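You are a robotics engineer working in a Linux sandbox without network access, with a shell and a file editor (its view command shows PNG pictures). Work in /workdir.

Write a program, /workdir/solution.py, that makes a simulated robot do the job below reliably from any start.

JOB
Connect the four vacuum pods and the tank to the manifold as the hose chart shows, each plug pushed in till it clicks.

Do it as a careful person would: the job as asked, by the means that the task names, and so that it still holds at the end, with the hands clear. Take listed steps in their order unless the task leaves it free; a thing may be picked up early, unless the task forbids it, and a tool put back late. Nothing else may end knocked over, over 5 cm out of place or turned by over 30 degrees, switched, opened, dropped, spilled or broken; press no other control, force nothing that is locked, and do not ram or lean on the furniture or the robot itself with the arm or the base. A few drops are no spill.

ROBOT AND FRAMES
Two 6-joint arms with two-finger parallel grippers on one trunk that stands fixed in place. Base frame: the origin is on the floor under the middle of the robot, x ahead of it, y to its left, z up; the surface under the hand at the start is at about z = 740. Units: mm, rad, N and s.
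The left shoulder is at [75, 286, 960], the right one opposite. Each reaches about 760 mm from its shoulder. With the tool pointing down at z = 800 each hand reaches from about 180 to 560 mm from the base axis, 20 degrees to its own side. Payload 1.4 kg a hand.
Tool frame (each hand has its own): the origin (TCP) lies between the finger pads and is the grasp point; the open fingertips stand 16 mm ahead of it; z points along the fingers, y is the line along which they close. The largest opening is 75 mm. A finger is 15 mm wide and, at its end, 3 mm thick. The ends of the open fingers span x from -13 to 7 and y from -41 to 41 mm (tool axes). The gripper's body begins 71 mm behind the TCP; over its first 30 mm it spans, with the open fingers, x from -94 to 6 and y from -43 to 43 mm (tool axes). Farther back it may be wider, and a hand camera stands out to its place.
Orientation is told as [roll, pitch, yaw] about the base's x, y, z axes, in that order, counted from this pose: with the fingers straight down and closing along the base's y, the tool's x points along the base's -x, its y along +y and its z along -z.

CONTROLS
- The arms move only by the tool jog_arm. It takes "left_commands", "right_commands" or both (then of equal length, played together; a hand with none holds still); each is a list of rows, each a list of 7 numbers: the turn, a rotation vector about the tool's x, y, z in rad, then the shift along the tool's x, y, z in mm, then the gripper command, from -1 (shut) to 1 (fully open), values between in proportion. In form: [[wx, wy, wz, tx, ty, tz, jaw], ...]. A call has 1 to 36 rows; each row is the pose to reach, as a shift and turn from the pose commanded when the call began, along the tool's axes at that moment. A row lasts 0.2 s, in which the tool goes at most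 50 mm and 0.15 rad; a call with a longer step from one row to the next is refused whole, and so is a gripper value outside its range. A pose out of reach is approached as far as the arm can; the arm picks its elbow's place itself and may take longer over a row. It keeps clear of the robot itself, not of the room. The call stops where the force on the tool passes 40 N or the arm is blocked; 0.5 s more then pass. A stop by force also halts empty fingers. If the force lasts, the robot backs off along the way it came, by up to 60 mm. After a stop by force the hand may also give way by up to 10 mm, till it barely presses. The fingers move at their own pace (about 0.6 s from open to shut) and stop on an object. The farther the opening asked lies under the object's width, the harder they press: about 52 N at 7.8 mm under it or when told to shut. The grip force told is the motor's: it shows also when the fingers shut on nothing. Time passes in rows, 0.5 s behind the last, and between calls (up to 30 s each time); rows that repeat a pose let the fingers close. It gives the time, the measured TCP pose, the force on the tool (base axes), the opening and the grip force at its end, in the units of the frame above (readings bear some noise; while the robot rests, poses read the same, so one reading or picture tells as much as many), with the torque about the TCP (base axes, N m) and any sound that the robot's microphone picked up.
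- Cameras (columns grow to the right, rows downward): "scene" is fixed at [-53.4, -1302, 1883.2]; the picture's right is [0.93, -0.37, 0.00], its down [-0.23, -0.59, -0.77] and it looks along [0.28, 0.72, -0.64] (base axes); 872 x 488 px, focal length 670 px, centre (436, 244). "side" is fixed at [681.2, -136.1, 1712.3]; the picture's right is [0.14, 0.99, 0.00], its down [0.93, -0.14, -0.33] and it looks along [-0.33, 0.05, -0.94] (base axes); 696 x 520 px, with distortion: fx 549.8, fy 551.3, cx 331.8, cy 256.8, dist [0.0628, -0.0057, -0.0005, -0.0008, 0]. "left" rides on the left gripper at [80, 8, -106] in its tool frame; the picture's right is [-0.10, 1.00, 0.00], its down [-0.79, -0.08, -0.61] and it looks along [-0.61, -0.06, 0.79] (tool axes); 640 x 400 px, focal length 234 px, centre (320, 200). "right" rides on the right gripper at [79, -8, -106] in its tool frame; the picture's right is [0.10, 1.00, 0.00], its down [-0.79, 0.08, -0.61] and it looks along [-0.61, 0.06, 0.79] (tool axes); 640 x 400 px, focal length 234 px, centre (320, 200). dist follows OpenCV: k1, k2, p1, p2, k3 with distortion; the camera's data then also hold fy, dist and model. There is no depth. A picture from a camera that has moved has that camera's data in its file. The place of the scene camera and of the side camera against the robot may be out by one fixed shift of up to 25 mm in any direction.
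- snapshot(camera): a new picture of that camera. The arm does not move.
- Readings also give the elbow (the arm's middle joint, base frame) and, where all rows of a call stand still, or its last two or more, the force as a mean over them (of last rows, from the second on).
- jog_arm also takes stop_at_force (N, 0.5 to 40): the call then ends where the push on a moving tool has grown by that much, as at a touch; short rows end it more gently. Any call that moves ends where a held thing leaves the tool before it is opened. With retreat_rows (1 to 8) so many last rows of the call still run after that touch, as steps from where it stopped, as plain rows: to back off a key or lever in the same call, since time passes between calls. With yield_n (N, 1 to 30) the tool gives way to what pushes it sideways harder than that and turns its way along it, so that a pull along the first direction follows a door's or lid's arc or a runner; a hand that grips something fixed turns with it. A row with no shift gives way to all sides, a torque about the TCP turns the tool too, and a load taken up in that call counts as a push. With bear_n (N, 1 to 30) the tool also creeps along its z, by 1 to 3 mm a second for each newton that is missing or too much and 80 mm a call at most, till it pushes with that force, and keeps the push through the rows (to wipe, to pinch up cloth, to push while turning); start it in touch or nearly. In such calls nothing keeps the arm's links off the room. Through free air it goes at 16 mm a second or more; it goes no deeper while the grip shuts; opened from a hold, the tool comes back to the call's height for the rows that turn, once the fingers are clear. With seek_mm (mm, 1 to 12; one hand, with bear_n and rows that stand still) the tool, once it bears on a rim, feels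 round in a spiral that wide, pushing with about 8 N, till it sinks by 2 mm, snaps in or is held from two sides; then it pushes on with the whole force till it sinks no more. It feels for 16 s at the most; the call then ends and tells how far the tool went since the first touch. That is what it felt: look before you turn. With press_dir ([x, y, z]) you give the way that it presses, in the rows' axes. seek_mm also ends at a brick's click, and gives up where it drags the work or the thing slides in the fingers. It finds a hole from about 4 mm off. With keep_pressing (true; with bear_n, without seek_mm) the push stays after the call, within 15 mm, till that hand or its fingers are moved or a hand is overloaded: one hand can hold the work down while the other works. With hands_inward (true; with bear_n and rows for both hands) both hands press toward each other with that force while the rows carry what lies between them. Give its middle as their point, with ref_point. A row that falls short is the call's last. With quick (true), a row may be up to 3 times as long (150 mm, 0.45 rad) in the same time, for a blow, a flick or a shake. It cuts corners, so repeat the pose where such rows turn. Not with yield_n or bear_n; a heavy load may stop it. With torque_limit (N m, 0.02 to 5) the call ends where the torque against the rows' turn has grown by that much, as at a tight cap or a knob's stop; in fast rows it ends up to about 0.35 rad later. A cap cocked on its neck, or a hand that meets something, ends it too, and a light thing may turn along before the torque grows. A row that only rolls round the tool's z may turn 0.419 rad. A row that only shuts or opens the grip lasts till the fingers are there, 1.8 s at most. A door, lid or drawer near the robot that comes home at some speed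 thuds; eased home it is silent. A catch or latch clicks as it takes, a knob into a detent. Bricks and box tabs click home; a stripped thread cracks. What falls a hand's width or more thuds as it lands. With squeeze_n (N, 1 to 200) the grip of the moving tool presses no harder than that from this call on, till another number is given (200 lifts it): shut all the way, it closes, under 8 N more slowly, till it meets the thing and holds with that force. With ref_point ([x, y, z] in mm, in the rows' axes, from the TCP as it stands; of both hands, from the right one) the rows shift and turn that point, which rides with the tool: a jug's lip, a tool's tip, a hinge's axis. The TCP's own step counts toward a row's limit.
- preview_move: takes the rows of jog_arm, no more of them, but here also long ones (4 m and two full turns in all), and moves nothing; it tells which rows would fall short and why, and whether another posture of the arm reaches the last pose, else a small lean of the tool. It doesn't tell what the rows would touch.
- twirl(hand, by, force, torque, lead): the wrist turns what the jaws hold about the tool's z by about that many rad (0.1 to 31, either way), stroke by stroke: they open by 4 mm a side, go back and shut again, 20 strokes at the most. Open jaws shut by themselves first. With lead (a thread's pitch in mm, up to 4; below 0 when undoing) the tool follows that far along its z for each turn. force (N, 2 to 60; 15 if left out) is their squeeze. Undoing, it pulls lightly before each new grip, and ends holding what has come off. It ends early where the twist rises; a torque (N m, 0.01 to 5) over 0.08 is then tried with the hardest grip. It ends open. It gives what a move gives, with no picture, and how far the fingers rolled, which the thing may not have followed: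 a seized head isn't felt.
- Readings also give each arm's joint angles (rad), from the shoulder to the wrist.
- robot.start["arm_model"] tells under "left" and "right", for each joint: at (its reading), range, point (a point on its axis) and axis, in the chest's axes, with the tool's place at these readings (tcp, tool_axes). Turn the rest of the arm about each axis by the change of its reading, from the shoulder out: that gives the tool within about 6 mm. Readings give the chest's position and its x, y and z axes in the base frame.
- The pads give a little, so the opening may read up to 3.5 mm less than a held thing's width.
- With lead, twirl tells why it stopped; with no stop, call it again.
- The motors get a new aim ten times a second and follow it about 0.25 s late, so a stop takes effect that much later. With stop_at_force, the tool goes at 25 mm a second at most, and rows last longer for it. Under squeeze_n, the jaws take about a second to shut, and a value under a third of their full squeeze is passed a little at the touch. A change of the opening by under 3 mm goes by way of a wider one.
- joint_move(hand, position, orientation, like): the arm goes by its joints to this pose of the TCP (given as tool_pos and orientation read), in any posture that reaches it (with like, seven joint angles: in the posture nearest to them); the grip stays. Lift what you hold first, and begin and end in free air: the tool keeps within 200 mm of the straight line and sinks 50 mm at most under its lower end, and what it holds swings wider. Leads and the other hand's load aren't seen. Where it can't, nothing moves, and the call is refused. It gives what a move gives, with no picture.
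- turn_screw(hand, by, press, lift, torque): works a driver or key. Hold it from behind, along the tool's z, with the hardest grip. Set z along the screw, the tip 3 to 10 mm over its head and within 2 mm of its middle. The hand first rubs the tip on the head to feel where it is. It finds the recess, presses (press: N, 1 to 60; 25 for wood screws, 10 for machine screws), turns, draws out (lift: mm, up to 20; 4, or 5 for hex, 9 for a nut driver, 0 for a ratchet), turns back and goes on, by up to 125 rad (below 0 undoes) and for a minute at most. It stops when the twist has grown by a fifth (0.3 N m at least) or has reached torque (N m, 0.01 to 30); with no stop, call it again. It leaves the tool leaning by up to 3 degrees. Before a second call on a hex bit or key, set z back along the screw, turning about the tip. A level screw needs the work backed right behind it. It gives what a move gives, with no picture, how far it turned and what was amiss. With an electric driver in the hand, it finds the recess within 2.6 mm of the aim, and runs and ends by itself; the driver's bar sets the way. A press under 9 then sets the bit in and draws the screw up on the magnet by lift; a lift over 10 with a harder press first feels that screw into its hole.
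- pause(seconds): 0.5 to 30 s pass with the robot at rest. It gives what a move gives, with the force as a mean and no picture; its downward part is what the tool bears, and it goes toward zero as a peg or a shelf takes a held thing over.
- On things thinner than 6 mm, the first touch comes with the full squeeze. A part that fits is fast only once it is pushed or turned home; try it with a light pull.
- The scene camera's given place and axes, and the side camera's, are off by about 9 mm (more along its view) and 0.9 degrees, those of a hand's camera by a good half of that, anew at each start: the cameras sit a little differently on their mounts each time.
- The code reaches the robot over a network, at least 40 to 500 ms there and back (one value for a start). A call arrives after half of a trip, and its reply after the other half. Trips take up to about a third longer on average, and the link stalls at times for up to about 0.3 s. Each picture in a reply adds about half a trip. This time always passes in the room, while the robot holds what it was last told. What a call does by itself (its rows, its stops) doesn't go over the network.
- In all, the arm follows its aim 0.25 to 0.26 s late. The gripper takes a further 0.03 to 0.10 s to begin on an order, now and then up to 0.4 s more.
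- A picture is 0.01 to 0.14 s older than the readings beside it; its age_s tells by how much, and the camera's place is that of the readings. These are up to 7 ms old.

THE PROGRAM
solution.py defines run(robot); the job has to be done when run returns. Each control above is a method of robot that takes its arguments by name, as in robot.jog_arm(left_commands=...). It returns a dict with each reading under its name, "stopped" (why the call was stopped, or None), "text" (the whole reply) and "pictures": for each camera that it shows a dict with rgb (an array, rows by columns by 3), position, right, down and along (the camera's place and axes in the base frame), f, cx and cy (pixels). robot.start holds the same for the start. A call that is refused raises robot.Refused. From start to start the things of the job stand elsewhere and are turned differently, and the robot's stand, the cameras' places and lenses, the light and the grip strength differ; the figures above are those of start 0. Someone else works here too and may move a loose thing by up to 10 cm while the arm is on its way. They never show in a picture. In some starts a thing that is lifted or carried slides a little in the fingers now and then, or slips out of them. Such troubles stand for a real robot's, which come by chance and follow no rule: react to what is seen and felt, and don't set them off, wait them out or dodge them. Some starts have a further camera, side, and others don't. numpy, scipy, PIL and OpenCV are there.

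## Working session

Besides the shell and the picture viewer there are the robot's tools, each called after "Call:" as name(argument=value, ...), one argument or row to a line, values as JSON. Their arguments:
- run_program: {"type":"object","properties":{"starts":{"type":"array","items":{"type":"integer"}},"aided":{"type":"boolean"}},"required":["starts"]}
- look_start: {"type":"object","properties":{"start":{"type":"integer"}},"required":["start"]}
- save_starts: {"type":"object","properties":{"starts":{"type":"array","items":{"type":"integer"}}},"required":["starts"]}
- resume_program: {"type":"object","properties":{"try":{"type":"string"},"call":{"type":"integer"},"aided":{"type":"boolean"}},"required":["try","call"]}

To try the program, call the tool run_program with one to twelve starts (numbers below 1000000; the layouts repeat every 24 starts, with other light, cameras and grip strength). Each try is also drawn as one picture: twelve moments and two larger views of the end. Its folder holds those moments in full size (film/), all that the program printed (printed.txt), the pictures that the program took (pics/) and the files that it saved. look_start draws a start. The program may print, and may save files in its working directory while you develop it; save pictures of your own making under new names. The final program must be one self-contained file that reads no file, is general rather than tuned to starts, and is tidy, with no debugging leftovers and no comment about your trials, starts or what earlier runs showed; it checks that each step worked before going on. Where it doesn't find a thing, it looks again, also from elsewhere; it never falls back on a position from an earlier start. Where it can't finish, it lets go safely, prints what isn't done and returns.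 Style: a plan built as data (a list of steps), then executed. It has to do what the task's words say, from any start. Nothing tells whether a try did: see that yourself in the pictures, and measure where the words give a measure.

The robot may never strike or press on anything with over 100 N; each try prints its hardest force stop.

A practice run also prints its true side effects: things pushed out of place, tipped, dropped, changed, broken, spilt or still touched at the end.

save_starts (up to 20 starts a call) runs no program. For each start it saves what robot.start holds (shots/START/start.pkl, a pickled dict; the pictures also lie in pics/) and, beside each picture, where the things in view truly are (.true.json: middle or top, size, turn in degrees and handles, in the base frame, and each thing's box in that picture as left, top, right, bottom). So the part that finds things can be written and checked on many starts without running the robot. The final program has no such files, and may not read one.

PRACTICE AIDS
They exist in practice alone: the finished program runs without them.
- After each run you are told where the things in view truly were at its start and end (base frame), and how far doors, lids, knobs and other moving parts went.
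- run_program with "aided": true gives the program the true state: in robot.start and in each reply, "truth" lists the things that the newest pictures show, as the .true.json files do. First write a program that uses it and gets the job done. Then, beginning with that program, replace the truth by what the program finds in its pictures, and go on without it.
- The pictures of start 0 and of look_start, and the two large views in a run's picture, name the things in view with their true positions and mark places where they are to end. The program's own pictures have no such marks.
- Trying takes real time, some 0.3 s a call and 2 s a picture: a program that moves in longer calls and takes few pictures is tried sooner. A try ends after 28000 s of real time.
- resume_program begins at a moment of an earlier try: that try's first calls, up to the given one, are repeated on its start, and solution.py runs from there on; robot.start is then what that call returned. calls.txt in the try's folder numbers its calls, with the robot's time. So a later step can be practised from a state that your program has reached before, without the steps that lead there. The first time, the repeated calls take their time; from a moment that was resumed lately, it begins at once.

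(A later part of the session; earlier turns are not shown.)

```bash
cd /workdir && cat src/h_grasp.py src/i_bench.py
```

```text
# ---------------------------------------------------------------- ways to take a plug

AHEAD = 12.0  # a held plug's middle lies this far before the TCP
LEAN = np.radians(35)
TANK_LEAN = np.radians(42)  # keeps the fingers' roots off the tank
FIXTURES = [(PORTS[name], half_width, height) for name, half_width, height in (
    ("POD 1", 36, 60), ("POD 2", 36, 60), ("C", 114, 60), ("POD 3", 36, 60), ("POD 4", 36, 60), ("TANK", 38, 145))]
CHEST = (165, 470, 850)  # the hand is kept out of this corner of the robot
CAMERA_BOX = np.array([(x, y, z) for x in (-30, 0, 30) for y in (-22, 22) for z in (0, -21, -42)], float)
HOVER = 80 * UP


def holding(place, axes, tilt):
    """The pose of a hand that holds a plug lying so, with the fingertips just clear of the bench."""
    above = FINGERTIP[0] * np.sin(tilt) + FINGERTIP[2] * np.cos(tilt) - PLUG[2] + 1
    return pose_at(place + axes @ [-AHEAD * min(1, tilt / LEAN), 0, above], *tool_angles(axes @ tool_axes(0, tilt)))


def hand_points(arm, pose, opening):
    levels = (FINGER + [0, opening / 2, 0]).reshape(-1, 4, 3)
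    finger = np.vstack([np.linspace(a, b, 5).reshape(-1, 3) for a, b in zip(levels, levels[1:])])
    points = np.vstack([finger, finger * [1, -1, 1], PALM, arm.camera_place + CAMERA_BOX @ arm.camera_axes.T])
    return pose[:3] + points @ tool_axes(*pose[3:]).T


def clearance(row, points):
    """How far the points keep from the robot, the fixtures, the plugs in them and what stands behind."""
    local = (points - row.port("C")) @ euler(0, 0, row.yaw) + (PORT_HEIGHT - TABLE) * UP
    boxes = [((40, y, height / 2), (40, half_width, height / 2)) for y, half_width, height in FIXTURES]
    boxes += [((-25, PORTS[name], PORT_HEIGHT - TABLE), (25, 8, 8)) for name in row.filled]
    boxes += [((330, 0, 140), (200, 900, 140))]
    middles, halves = np.array(boxes).transpose(1, 0, 2)
    return min((np.abs(local[:, None] - middles) - halves).max(2).min(), (np.abs(points) - CHEST).max(1).min())


class Grasp(namedtuple("Grasp", "arm tilt skew roll backward")):
    """How an arm takes a plug. Where skew or roll differ from zero, the fingers turn the plug."""

    @property
    def opening(self):
        return 28 + 20 * abs(self.skew)

    @property
    def cost(self):
        return 5 * abs(self.skew) + 8 * abs(self.roll)

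    def pose(self, plug):
        pose = holding(plug.place, euler(self.roll, 0, plug.yaw + self.skew + np.pi * self.backward), self.tilt)
        return shifted(pose, 8 * abs(self.roll) * UP)

    def suits(self, row, plug, margin):
        pose = self.pose(plug)
        return (clearance(row, hand_points(self.arm, pose, self.opening)) > margin
                and self.arm.chain.reaches(pose) and self.arm.chain.reaches(shifted(pose, HOVER)))


def lean_for(port):
    return TANK_LEAN if port == "TANK" else LEAN


def plugging_grasps(arms, row, port):
    """The grasps with which a plug can go into the port, the plainest and nearest first."""
    place, axes = row.port(port), euler(0, 0, row.yaw)
    poses = [holding(place + axes @ offset, axes, lean_for(port)) for offset in ([-80, 0, 40], [-65, 0, 0], [5, 0, 0])]
    able = [arm for arm in arms if all(arm.chain.reaches(pose) for pose in poses)]
    grasps = [Grasp(arm, lean_for(port), skew, roll, False)
              for arm in able for skew in (0, 0.2, -0.2, 0.42, -0.42) for roll in (0, 0.3, -0.3)]
    return sorted(grasps, key=lambda grasp: (grasp.cost, -SIDES[grasp.arm.side] * place[1]))


def moving_grasps(arms, near):
    """The grasps with which a plug or a piece of hose can be laid elsewhere."""
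    return [Grasp(arm, tilt, 0, roll, backward) for roll in (0, 0.3, -0.3) for tilt in (0.15, 0.5) for backward in (False, True)
            for arm in sorted(arms, key=lambda arm: -SIDES[arm.side] * near[1])]


def find_grasp(row, grasps, plug, margin=4.0):
    return next((grasp for grasp in grasps if grasp.suits(row, plug, margin)), None)
# ---------------------------------------------------------------- what lies on the bench

Step = namedtuple("Step", "colour port other_port")
# What to do next for a step: take the thing in one of the grasps, then plug it in or shift it `by` x, y, z and yaw.
Move = namedtuple("Move", "cost step thing grasps by")

SHIFT_COST = 4.0
PIECE_COST = 5.0


def outward(step):
    """Whether the step's port is the left (1) or the right (-1) one of its hose."""
    return np.sign(PORTS[step.port] - PORTS[step.other_port])


def seated_plug(row, colour, port):
    return Plug(colour, row.port(port) - (PLUG[0] + 1.5) * row.inward, euler(0, 0, row.yaw), 1)


def loose_plugs(row, view, colour, near=None):
    """The plugs of a colour that the view shows lying on the bench."""
    seats = np.reshape([seated_plug(row, colour, port).place for port in row.filled], (-1, 3))

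    def wanted(places):
        in_port = (np.linalg.norm(np.cross(seats - view.place, unit(places - view.place)[:, None]), axis=2) < 14).any(1)
        return (row.depth(places) < 0) & ~in_port & (near is None or np.linalg.norm(places - near, axis=1) < 45)

    return spot_plugs(view, colour, wanted)


def moved(thing, by, pivot):
    """The thing as it lies after a shift and a turn about the pivot."""
    swing = euler(0, 0, by[3])
    return thing._replace(place=pivot + by[:3] + swing @ (thing.place - pivot), axes=swing @ thing.axes)


class Bench:
    """The loose plugs that some views show, and the moves that they allow."""

    def __init__(self, row, grasps, arms, failures):
        self.row, self.grasps, self.arms, self.failures = row, grasps, arms, failures
        self.views, self.plugs = [], []

    def add(self, view, colours):
        self.views.append(view)
        self.plugs += [plug for colour in colours for plug in loose_plugs(self.row, view, colour) if plug.fit > CREDIBLE]

    def end(self, colour, side):
        """The left or right plug of a loose hose."""
        middle = self.row.port("D")[1]
        plugs = [plug for plug in self.plugs if plug.colour == colour and side * (np.sin(plug.yaw) + (plug.place[1] - middle) / 800) > 0]
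        return max(plugs, key=lambda plug: plug.fit, default=None)

    def ends(self, step):
        """The plug that belongs in the step's port and the hose's other plug; None for one not seen."""
        if step.other_port not in self.row.filled:
            return self.end(step.colour, outward(step)), self.end(step.colour, -outward(step))
        other = seated_plug(self.row, step.colour, step.other_port)
        plugs = [plug for plug in self.plugs if plug.colour == step.colour and np.linalg.norm(plug.place - other.place) < HOSE_LENGTH + 50]
        return max(plugs, key=lambda plug: plug.fit, default=None), other

    def distance(self, colour):
        """How far a loose hose lies from the row."""
        return np.mean([-self.row.depth(plug.place) for plug in (self.end(colour, -1), self.end(colour, 1)) if plug] or 150)

    def slack_cost(self, step, place):
        """A plug brought near to a loose other end pushes the hose about, perhaps off the bench."""
        other = self.ends(step)[1]
        if step.other_port in self.row.filled:
            return 0.0
        if not other:
            return 6.0 * (step.port in MANIFOLD)
        return max(0, 450 - np.linalg.norm(other.place - place)) / 30 * (1 + max(0, 340 - other.place[0]) / 30)

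    def trouble(self, thing):
        """The cost of what may hinder the fingers at a thing: other hoses, and whatever did so before."""
        failed = sum(type(other) is type(thing) and other.colour == thing.colour and np.linalg.norm(other.place - thing.place) < 40
                     for other in self.failures)
        held = thing.at([-4, 0, 0])
        beside = [np.cross(self.row.inward, held - self.row.port(port))[2] for port in self.row.filled]
        under_hose = -self.row.depth(held) < 110 and min(np.abs(beside), default=np.inf) < 22
        return (80 if isinstance(thing, Piece) else 40) * clutter(self.views, thing) + 5 * failed + 6 * under_hose

    def plugging(self, step):
        """The move that takes the step's plug straight to its port, if there is one."""
        plug = self.ends(step)[0]
        grasp = plug and find_grasp(self.row, self.grasps[step.port], plug)
        if not grasp:
            return None
        cost = grasp.cost + self.trouble(plug) + self.slack_cost(step, self.row.port(step.port))
        return Move(cost, step, plug, [other for other in self.grasps[step.port] if other.arm is grasp.arm], None)

    def pieces(self, end, length):
        """Plain pieces of the hose behind a plug, each with its distance from the plug."""
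        path = follow_hose(self.views, end, length)
        path = path[:np.cumsum(path[:, 4] - 0.25).argmax() + 1]
        return [(28 + 8.0 * k, Piece(end.colour, np.r_[path[k, :2], LYING], euler(0, 0, path[k, 3] + np.pi), 1))
                for k in range(2, len(path) - 1, 2) if path[k - 2:k + 2, 4].min() > 0.45]

    def landings(self, step, plug, hold):
        """Shifts of the hold that leave the plug lying well, each with its cost and the plug as it will lie."""
        other = self.ends(step)[1]
        for ahead, aside in product(range(-90, 301, 30), range(-150, 151, 30)):
            # A hose drawn aside by its end turns that way.
            by = np.r_[hold.axes @ [ahead, aside, 0], np.arctan(1.2 * aside / (220 + max(ahead, 0)))]
            laid = moved(plug, by, hold.place)
            if np.hypot(ahead, aside) < 55 or laid.place[0] < 270 or self.row.depth(laid.place) > -55 or abs(laid.place[1]) > 490:
                continue
            span, old_span = (np.linalg.norm(end.place - other.place) if other else 0 for end in (laid, plug))
            if step.other_port in self.row.filled and span > max(old_span - 10, 400):
                continue
            yield abs(ahead) / 120 + abs(aside) / 70 + max(-ahead, 0) / 40 * (step.other_port not in self.row.filled), by, laid

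    def shifting(self, step, limit):
        """The cheapest move, below the limit, that brings the step's plug where it can be taken."""
        plug, plain = self.ends(step)[0], [grasp for grasp in self.grasps[step.port] if not grasp.cost]
        base = SHIFT_COST + self.slack_cost(step, self.row.port(step.port))
        pieces = self.pieces(plug, 100 if step.other_port in self.row.filled else 260)
        holds = [(self.trouble(plug), plug)] + [(PIECE_COST + way / 80 + self.trouble(piece), piece) for way, piece in pieces]
        best = None
        for cost, hold in sorted(holds, key=lambda hold: hold[0]):
            grasps = [grasp for grasp in moving_grasps(self.arms, hold.place) if base + cost < limit and grasp.suits(self.row, hold, 6)]
            landings = [(extra + self.trouble(laid) / 2, by, laid) for extra, by, laid in self.landings(step, plug, hold)] if grasps else []
            for extra, by, laid in sorted(landings, key=lambda landing: landing[0]):
                if base + cost + extra >= limit:
                    break
                grasp = find_grasp(self.row, plain, laid, 15) and find_grasp(self.row, grasps, moved(hold, by, hold.place), 8)
                if grasp:
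                    limit = base + cost + extra
                    best = Move(limit, step, hold, [grasp._replace(roll=roll) for roll in (0, 0.3, -0.3)], by)
        return best

    def drawing(self, step, limit):
        """The cheapest move, below the limit, that draws a hose back so that its hidden plug may come to light."""
        other = self.ends(step)[1]
        pieces = [(2 * SHIFT_COST + PIECE_COST + (HOSE_LENGTH - way) / 80 + self.trouble(piece), way, piece)
                  for way, piece in self.pieces(other, HOSE_LENGTH) if way > 200] if other else []
        for cost, way, piece in sorted(pieces, key=lambda hold: hold[0]):
            by = np.r_[min(60 + (HOSE_LENGTH - way) / 3, 140) * piece.axes[:, 0], 0]
            by[0] = np.clip(by[0], 280 - piece.place[0], -90 - self.row.depth(piece.place))
            for grasp in moving_grasps(self.arms, piece.place) if cost < limit else []:
                if grasp.suits(self.row, piece, 8) and grasp.suits(self.row, moved(piece, by, piece.place), 8):
                    return Move(cost, step, piece, [grasp._replace(roll=roll) for roll in (0, 0.3, -0.3)], by)
        return None

    def best_move(self, step, limit):
        """The cheapest move for a step, if one costs less than the limit."""
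        direct = self.plugging(step)
        direct = direct if direct and direct.cost < limit else None
        limit = direct.cost if direct else limit
        if limit <= SHIFT_COST + 1:
            return direct
        return (self.ends(step)[0] and self.shifting(step, limit)) or direct or self.drawing(step, limit)

    def resting_place(self, move, grasp):
        """Where a plug that won't go in can be put down without pushing its hose toward the edge."""
        port, yaw = self.row.port(move.step.port), wrap(move.thing.yaw)
        spots = [move.thing._replace(place=np.r_[port[:2] + [-back, aside], LYING], axes=euler(0, 0, part * yaw))
                 for part in (0.8, 0.4) for back in (70, 100) for aside in np.sign(yaw) * np.array([30, 60, 0, 90])]
        spots = [spot for spot in sorted(spots, key=lambda spot: round(self.trouble(spot))) if grasp.suits(self.row, spot, 8)]
        return (spots + [move.thing])[0]
```

```bash
cd /workdir && cat src/j_job.py; cat sm.py; cat dbg.py
```

```text
# ---------------------------------------------------------------- the job

# Places to look from, as x, y outward, z and tilt in degrees; both hands go there mirrored.
SURVEY = [(310, 380, 920, 0), (320, 380, 900, 35), (320, 170, 900, 35), (300, 270, 930, 20), (340, 200, 880, 30)]
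VANTAGES = [(300, 200, 1000, 0), (370, 370, 960, 0), (270, 360, 980, -10), (390, 150, 950, 0)]
PARKED = (270, 400, 1020, 0)
CARRYING = TABLE + 85
NUDGES = (1.3, 3, -0.5)  # up or down, at each try to put a plug in
# Strokes of a push: force inward and sideways, twist about the pin and rise of the nose in degrees.
PUSHES = [[(6, 0, 0, 0), (12, 0, 0, 0), *wiggle, (8, 0, 0, 0), (0, 0, 0, 0)] for wiggle in (
    [(17, 0, twist, 0) for twist in (4, 7, 0, -7, -7, 0, 7, 7, 0)],
    [(18, *stroke) for stroke in ((0, 3, 1), (3, 5, 2), (3, 0, 3), (0, -5, 4), (-3, -5, 5), (-3, 0, 6), (0, 5, 6), (0, 0, 3))])]
MOST_MOVES = 32


class Unfinished(Exception):
    """The job can't be taken any further."""


def mirrored(arm, x, y, z, tilt):
    return pose_at([x, y * SIDES[arm.side], z], tilt=np.radians(tilt))


def holds_plug(arm):
    return 11.5 < arm.gap < 16.5


class Job:
    def __init__(self, robot):
        self.body = Body(robot)
        self.map, self.arms = self.body.map, self.body.arms
        self.start = robot.start
        self.grasps = {}
        self.tries = Counter()  # moves made for each step
        self.failures = []  # things as they lay when they could not be taken

    def spread(self, *where):
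        """Takes both hands, wide open, to mirrored places."""
        for arm in self.arms:
            arm.opening = WIDE_OPEN
        self.body.travel({arm: [mirrored(arm, *where)] for arm in self.arms})
        for arm in self.arms:
            if np.abs(arm.aim - arm.q).max() > 0.045: log("resync", arm.side, 1000 * (arm.aim - arm.q))  #D
            if np.abs(arm.aim - arm.q).max() > SAG:
                arm.aim = arm.q

    # ------------------------------------------------------------ making the plan

    def survey(self):
        """Finds each camera's place against its fingers and the row of ports."""
        views = {arm: [View(self.start["pictures"][arm.side], arm)] for arm in self.arms}
        unsure, waiting, sightings = set(self.arms), [], Counter()
        for count, where in enumerate(SURVEY, 1):
            self.spread(*where)
            for arm in self.arms:
                views[arm].append(self.body.snapshot(arm))
                waiting.insert(0, views[arm][-1])
            if count < 3:
                continue
            unsure = {arm for arm in unsure if not self.map.see_fingertips(views[arm])}
            while waiting and not unsure:
                view = waiting.pop(0)
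                sightings[view.arm] += len(self.map.see(view, self.map.open_ports))
                keep_view(view, self.body)  #D
            log("survey", self.map.state[36:], list(sightings.values()))  #D
            if all(sightings[arm] >= 8 for arm in self.arms):
                return
        raise Unfinished("the ports were not found")

    def read_chart(self):
        """The colour of hose for each port."""
        readings = Counter()
        x, y, _ = self.map.port("C")
        for back, aside, z, tilt in ((110, 150, 1010, 57), (60, 130, 990, 62), (130, 220, 1030, 55), (40, 170, 1000, 60)):
            places = {arm: [max(x - back, 350), SIDES[arm.side] * max(aside + SIDES[arm.side] * y, 110), z] for arm in self.arms}
            self.body.travel({arm: [pose_at(place, tilt=np.radians(tilt))] for arm, place in places.items()})
            for arm in self.arms:
                readings += read_chart(self.body.look(arm))
            log("chart", [(''.join(c[0] if c != 'black' else 'k' for c in r), n) for r, n in readings.most_common(3)])  #D
            for reading, count in readings.most_common(1):
                if count >= 5 and count >= 0.7 * sum(readings.values()):
                    return dict(zip(PORTS, reading))
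        raise Unfinished("the hose chart could not be read")

    def inspect(self, colours):
        """Looks over the bench from one vantage after another, telling each time all that was seen so far."""
        bench = Bench(self.map, self.grasps, self.arms, self.failures)
        for where in VANTAGES:
            self.spread(*where)
            for arm in self.arms:
                bench.add(self.body.look(arm), colours)
            log("seen", "; ".join(f"{c} " + " ".join("(%.0f %.0f %.0f %.2f)" % (*p.place[:2], np.degrees(p.yaw), p.fit) for p in (bench.end(c, 1), bench.end(c, -1)) if p) for c in colours), unseated(self.map))  #D
            yield bench

    def make_plan(self):
        """The ten connections. The hose nearest to the row comes first, before others are laid over it."""
        self.survey()
        self.grasps = {port: plugging_grasps(self.arms, self.map, port) for port in PORTS}
        colours = self.read_chart()
        for bench in self.inspect(COLOURS):
            if all(bench.end(colour, side) for colour in COLOURS for side in (-1, 1)):
                break
        steps = [Step(colours[port], port, other) for port, other in permutations(PORTS, 2) if colours[port] == colours[other]]
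        return sorted(steps, key=lambda step: (bench.distance(step.colour), step.colour, step.port in MANIFOLD))

    # ------------------------------------------------------------ choosing what comes next

    def choose(self, steps):
        """The move that promises best; the plan's order is left only where its next step keeps failing or can't be made."""
        colours = list(dict.fromkeys(step.colour for step in steps))
        delays = {step: 2 * self.tries[step] + (0 if step.other_port in self.map.filled else 6) + 9 * colours.index(step.colour) for step in steps}
        steps = sorted(steps, key=delays.get)
        for count, bench in enumerate(self.inspect(colours), 1):
            plug = bench.ends(steps[0])[0]
            if count < (1 if plug and plug.fit > 0.68 else 2 if plug else 3):
                continue
            best, limit = None, np.inf
            for step in steps:
                move = delays[step] < limit and bench.best_move(step, min(limit - delays[step], 45))
                if move:
                    log("option", step.port, move.cost, delays[step], type(move.thing).__name__, move.by)  #D
                    best, limit = move, move.cost + delays[step]
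            if best:
                return best, bench
        raise Unfinished("no plug that is left could be found and reached")

    # ------------------------------------------------------------ taking and carrying

    def hover(self, arm, pose):
        """Brings the hand down to a pose from above, while the other one gets out of the way."""
        route = [shifted(pose, 40 * UP), pose]
        routes = {other: route if other is arm else [mirrored(other, *PARKED)] for other in self.arms}
        return self.body.travel(routes) or self.body.go(arm, pose, holds=2)

    def pick(self, thing, grasps):
        """Shuts the hand on a plug or a piece of hose; gives the grasp and the thing as last seen."""
        body, arm = self.body, grasps[0].arm
        arm.opening = 50
        if not self.hover(arm, shifted(find_grasp(self.map, grasps, thing).pose(thing), HOVER)):
            return None, None
        high, expected, is_plug = body.look(arm), thing.place, not isinstance(thing, Piece)
        if is_plug:
            thing = max(loose_plugs(self.map, high, thing.colour, expected), default=None, key=lambda plug: plug.fit)
        else:
            thing = find_hose(high, thing)
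        grasp = thing and find_grasp(self.map, grasps, thing, margin=0)
        log("high", show(thing), grasp and grasp[1:])  #D
        if not grasp:
            return None, None
        arm.opening = grasp.opening
        if not body.go(arm, shifted(grasp.pose(thing), 60 * UP), shifted(grasp.pose(thing), 28 * UP), holds=2):
            return None, None
        low = body.look(arm)
        thing = fit_lying(high, low, thing) if is_plug else find_hose(low, thing)
        log("low", show(thing), thing and clutter([low], thing), thing and true(thing))  #D
        if not thing or thing.fit < 0.4 or not is_plug and clutter([low], thing) > 0.12:
            return None, None
        pose = grasp.pose(thing)
        if not (body.go(arm, shifted(pose, 9 * UP)) and body.go(arm, pose)):
            return None, None
        log("down", body.miss(arm, pose))  #D
        body.grip(arm, 0)
        log("gap", arm.gap)  #D
        return (grasp, thing) if (holds_plug(arm) if is_plug else 2 < arm.gap < 6.6) else (None, None)

    def carry(self, arm, *goal):
        """Lifts what the hand holds, and takes it to the goal clear of the robot and the fixtures."""
        lifted = self.body.pose(arm)
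        lifted[2] = max(CARRYING, lifted[2] + 20)
        clear = shifted(lifted, -max(self.map.depth(lifted[:3]) + 85, 0) * self.map.inward)
        clear[0] = max(clear[0], 320)
        return self.body.go(arm, lifted, clear, *goal, pace=30, holds=2)

    def let_go(self, arm):
        """Opens the hand and lifts it away."""
        if arm.opening < 28:
            self.body.grip(arm, 28)
        pose = self.body.pose(arm)
        back = 20 * self.map.inward * (self.map.depth(pose[:3]) > -80)
        self.body.go(arm, shifted(pose, 30 * UP), shifted(pose, max(CARRYING + 55 - pose[2], 40) * UP - back), holds=0)

    def put_down(self, grasp, spot):
        pose = grasp._replace(skew=0, roll=0).pose(spot)
        self.carry(grasp.arm, shifted(pose, 45 * UP), shifted(pose, 3 * UP))

    def shift(self, arm, by, lift):
        """Moves what the hand holds across the bench; takes it back if the hose catches."""
        start = self.body.pose(arm)
        goal = start + np.r_[by, 0, 0] + np.r_[2 * UP, 0, 0, 0]
        if not self.body.go(arm, shifted(start, lift * UP), shifted(goal, lift * UP), pace=30):
            goal = self.body.pose(arm)
            goal[2] = start[2] + 4
        self.body.go(arm, goal)

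    # ------------------------------------------------------------ plugging in

    def in_hand(self, arm, plug):
        """The plug's pose in the tool's frame, now that the fingers have turned and centred it."""
        pose = self.body.pose(arm)
        axes = tool_axes(*pose[3:])
        along = unit((plug.axes[:, 0] @ axes) * [1, 0, 1])
        return plug._replace(place=((plug.place - pose[:3]) @ axes) * [1, 0, 1], axes=np.c_[along, [0, 1, 0], np.cross(along, [0, 1, 0])])

    def secure(self, arm, plug):
        """Looks how the plug sits in the fingers, and takes it anew if that is too far back or forward."""
        body = self.body
        views = [body.look(arm)]
        held = fit_held(views, self.in_hand(arm, plug))
        off = held.place @ held.axes[:, 0] - AHEAD
        log("grip", show(self.in_hand(arm, plug)), "->", show(held), off)  #D
        if abs(off) > 4.5:
            pose = body.pose(arm)
            body.grip(arm, 24)
            body.go(arm, shifted(pose, off * heading(pose[3])))
            body.grip(arm, 0)
            views = [body.look(arm)]
            held = fit_held(views, held._replace(place=held.at([-off, 0, 0])))
            log("regrip", show(held), held.place @ held.axes[:, 0] - AHEAD)  #D
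        return held, views

    def facing(self, held, port, gap, aside=0.0, above=0.0):
        """The pose that brings the pin's tip so far before the port, the nose a little raised."""
        tilt = np.arctan2(held.axes[2, 0], -held.axes[0, 0]) + 0.015
        tilt = np.clip(tilt, lean_for(port) + (0.035 if port == "TANK" else -0.1), lean_for(port) + 0.12)
        tip = self.map.port(port) + euler(0, 0, self.map.yaw) @ [-gap, aside, above]
        return pose_at(tip - tool_axes(self.map.yaw, tilt) @ held.tip, self.map.yaw, tilt)

    def push(self, arm, held, strokes):
        """Presses the plug in from where its pin touches, and lets up again; True if it clicked.

        The joints are soft, so a straight push is had by aiming each beyond its place by what it yields.
        """
        body, row = self.body, euler(0, 0, self.map.yaw)
        _, axes, jacobian = arm.chain.solve(arm.q + self.map.offsets(arm.side))
        aims = []
        for force, sideways, twist, rise in strokes:
            rock = row @ np.radians([twist, -rise, 0])
            aims.append(arm.aim + np.linalg.solve(jacobian, np.r_[3 * self.map.inward - np.cross(rock, axes @ held.tip), rock])
                        + GIVE * (row @ [force, sideways, 0] @ jacobian[:3]) / 1000)
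        before = len(body.heard)
        body.play({arm: aims})
        return body.heard.rfind("snap", before) > body.heard.rfind("pop", before)

    def insert(self, arm, plug, port):
        """Carries the held plug to the port, lines it up and pushes it in; True once it has clicked."""
        body = self.body
        held, views = self.secure(arm, plug)
        beside = 36 * np.sign(body.pose(arm)[1] - self.map.port(port)[1])
        for nudge in NUDGES:
            if not (self.carry(arm, self.facing(held, port, 56, beside, 35)) and holds_plug(arm)):
                return False
            views.append(body.look(arm, self.map.open_ports))
            log("aside", views[-1].ports, self.map.port(port), show(held))  #D
            sighting = self.facing(held, port, 42, views[-1].eye[1] / 2, -7 if port == "TANK" else -2)
            if not (body.go(arm, shifted(sighting, -10 * self.map.inward)) and body.go(arm, sighting, holds=2) and holds_plug(arm)):
                return False
            views.append(body.look(arm, self.map.open_ports))
            held = fit_held(views[-3:], held)
            log("slit", port in views[-1].ports, len(views[-1].ports), self.map.port(port), show(held), body.miss(arm, self.facing(held, port, 0)), true(body.pose(arm)))  #D
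            if held.fit < 0.07:
                return False
            # Along the camera's line of sight, the pin meets the hole even if its distance is misjudged.
            sight = tool_axes(*self.facing(held, port, 0)[3:]) @ (held.tip - views[-1].eye)
            for gap in (22, 13, 6, -3):
                pose = self.facing(held, port, gap, 0, nudge - gap * sight[2] / (sight @ self.map.inward))
                body.go(arm, pose)
                log("near", gap, body.miss(arm, pose), true(pose))  #D
            for strokes in PUSHES:
                clicked = self.push(arm, held, strokes)
                log("push", body.miss(arm, self.facing(held, port, 0)), 'snap' * clicked, true(body.pose(arm)))  #D
                if clicked:
                    return True
            body.go(arm, shifted(pose, -30 * self.map.inward))
        return False

    # ------------------------------------------------------------ working through the plan

    def make(self, move, bench):
        step, arm = move.step, move.grasps[0].arm
        log("MOVE", step.colour, step.port, arm.side, type(move.thing).__name__, show(move.thing), "TO " + str(move.by) if move.by is not None else "", move.cost)  #D
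        self.tries[step] += 1
        grasp, thing = self.pick(move.thing, move.grasps)
        if not grasp:
            self.failures.append(move.thing)
        elif move.by is not None:
            self.shift(arm, move.by, 45 if move.by[:3] @ thing.axes[:, 0] >= 0 else 14)
        elif self.insert(arm, thing, step.port):
            self.map.filled.add(step.port)
        elif holds_plug(arm):
            self.put_down(grasp, bench.resting_place(move, grasp._replace(skew=0, roll=0)))
        self.let_go(arm)
        log("RESULT", step.port, bool(grasp), step.port in self.map.filled)  #D

    def check_ports(self):
        """Looks along the row for holes that should have plugs in them."""
        for where in SURVEY[1:]:
            self.spread(*where)
            for arm in self.arms:
                self.map.filled -= set(self.body.look(arm, PORTS).ports)
        log("CHECK", self.map.open_ports)  #D

    def execute(self, plan):
        for _ in range(MOST_MOVES):
            pending = [step for step in plan if step.port not in self.map.filled]
            if not pending:
                return
            if self.body.robot.t > 750: break  #D
            self.body.heard = ""
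            self.make(*self.choose(pending))
            if "pop" in self.body.heard:
                self.check_ports()
        raise Unfinished("too many attempts failed")


def run(robot):
    robot = begin(robot)  #D
    job = Job(robot)
    try:
        job.execute(job.make_plan())
    except Unfinished as reason:
        print(f"Not done: {reason}; still open: {', '.join(job.map.open_ports)}")
    job.spread(*PARKED)
    [job.body.look(arm) for arm in job.arms]  #D
    log("END", job.map.open_ports, sum(job.tries.values()))  #D
"""sm.py run... : one line per move"""
import sys,re,glob
for r in sys.argv[1:]:
  for d in sorted(glob.glob(f'/workdir/runs/{r}*'),key=lambda d:int(d.split('start')[1])):
    print('==',d.split('/')[-1]);o=''
    for l in open(d+'/log.txt'):
        w=l.split()
        if len(w)<3: print(l.strip());continue
        k=w[2]
        if k=='MOVE': o=f"{w[0]}@{w[1]} "+l.split('MOVE ')[1].split('[')[0].replace('right','R').replace('left','L').replace('Plug ','').rsplit(' ',2)[0]+(' LAY' if ' TO ' in l else '')
        elif k=='high' and 'None' in l: o+=' high:None'
        elif k=='low':
            m=re.search(r'pitch (\S+) fit (\S+)',l);o+=' low(p%s f%s)'%(m[1],m[2]) if m else ' low:None'
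        elif k=='grip': o+=' off'+w[-1][:4]
        elif k=='regrip': o+=' RE'+w[-1][:4]
        elif k=='seen' and 'OUT' in l: print('   ',w[0],l[l.index('OUT'):].strip())
        elif k=='gap': o+=' g'+w[3][:4]
        elif k=='slit': o+=' |%s%s'%(w[0],'' if w[3]=='True' else '!')
        elif k=='near' and w[3] in('-3','-4'): o+=' '+(l.split('REL ')[1].strip() if 'REL' in l else '')
        elif k=='push': o+=' SNAP' if 'snap' in l else ' x'+(l.split('REL ')[1].strip().replace(' ',',') if 'REL' in l else '')
        elif k=='STOPPED': o+=' STOP'+('b' if 'blocked' in l else 'F' if 'force' in l else 'r')
        elif k=='MISS': o+=' MISS'
        elif k=='HEARD' and w[3]!='snap': o+=' '+w[3].upper()
        elif k=='RESULT': print(o,'=>',w[-1]);o=''
        elif k in('END','done:'): print(o,l.strip())
"""dev only hooks, imported by the debug build"""
import pickle,sys,os,time,numpy as np,cv2
from rec import Rec
np.set_printoptions(suppress=True,linewidth=220,precision=1,floatmode='fixed',legacy='1.25')
G={}
def begin(robot):
    r=Rec(robot);G['r']=r;G['v']=open('views.pkl','wb')
    if 'arm_model' not in r.start:
        st=pickle.load(open('/workdir/shots/0/start.pkl','rb'));s=dict(r.pause(seconds=.5));s['arm_model']=st['arm_model'];s['pictures']={}
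        for k in('left','right'): s['pictures'][k]=r.snapshot(camera=k)['pictures'][k]
        r.start=s
    return r
def log(*a):
    r=G.get('r')
    if r: print('%d %.0f'%(r.n,r.t),*[('%.2f'%x if isinstance(x,float) else x) for x in a])
def show(p):
    if p is None: return 'None'
    return '%s %s yaw %.1f pitch %.1f fit %.2f'%(p.colour,p.place,np.degrees(p.yaw),np.degrees(np.arcsin(p.axes[2,0])),p.fit)
def true(p):
    r=G.get('r');place=p.place if hasattr(p,'place') else p[:3]
    T=[t for t in (r.truth or []) if 'plug' in t['name'] and (not hasattr(p,'colour') or p.colour in t['name'])]
    if not T: return ''
    t=min(T,key=lambda t:np.linalg.norm(np.array(t['centre'])-place));c=np.array(t['centre'])
    if not hasattr(p,'colour') and 'row' in G:
        d=c-[*G['row'],772];d[1]-=min((320,215,90,45,0,-45,-90,-195,-295,-395),key=lambda y:abs(y-d[1]));d[0]+=22
        return 'REL %d %d %d t%s'%(*d,t['tilt'])
    return 'TRUE %d %d %d t%s'%(*c,t['tilt'])
def keep_view(v,body):
    r=G['r'];a=v.arm;x,y=body.map.state[36:38]
    G['row']=(min((420,470,520),key=lambda k:abs(k-x)),min((-125,-75,-25,25,75,125),key=lambda k:abs(k-y+x*body.map.yaw)))
    pickle.dump(dict(n=r.n,side=a.side,q=v.q,gap=v.gap,place=v.place,axes=v.axes,tool_place=v.tool_place,tool_axes=v.tool_axes,white=a.white,state=body.map.state.copy(),cov=body.map.cov.copy(),
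      camera_place=a.camera_place,camera_axes=a.camera_axes,ports=v.ports,f=v.focus,c=v.centre+.5,truth=r.truth,filled=set(body.map.filled),rgb=cv2.imencode('.png',np.clip(v.rgb*a.white+.5,0,255).astype(np.uint8))[1]),G['v']);G['v'].flush()

def unseated(m):
    r=G['r'];x,y=G['row'];o=[]
    P={"POD 1": 320, "POD 2": 215, "A": 90, "B": 45, "C": 0, "D": -45, "IN": -90,"POD 3": -195, "POD 4": -295, "TANK": -395}
    for t in r.truth or []:
        if 'plug' not in t['name']: continue
        c=t['centre']
        for p in m.filled:
            if abs(c[1]-y-P[p])<5 and abs(c[2]-771)<6 and x-30<c[0]<x-15.5: o.append('%s dx%d'%(p,c[0]-x+22))
        if c[2]<735: o.append('%s z%d'%(t['name'].split()[0],c[2]))
    return 'OUT '+' '.join(o) if o else ''
```

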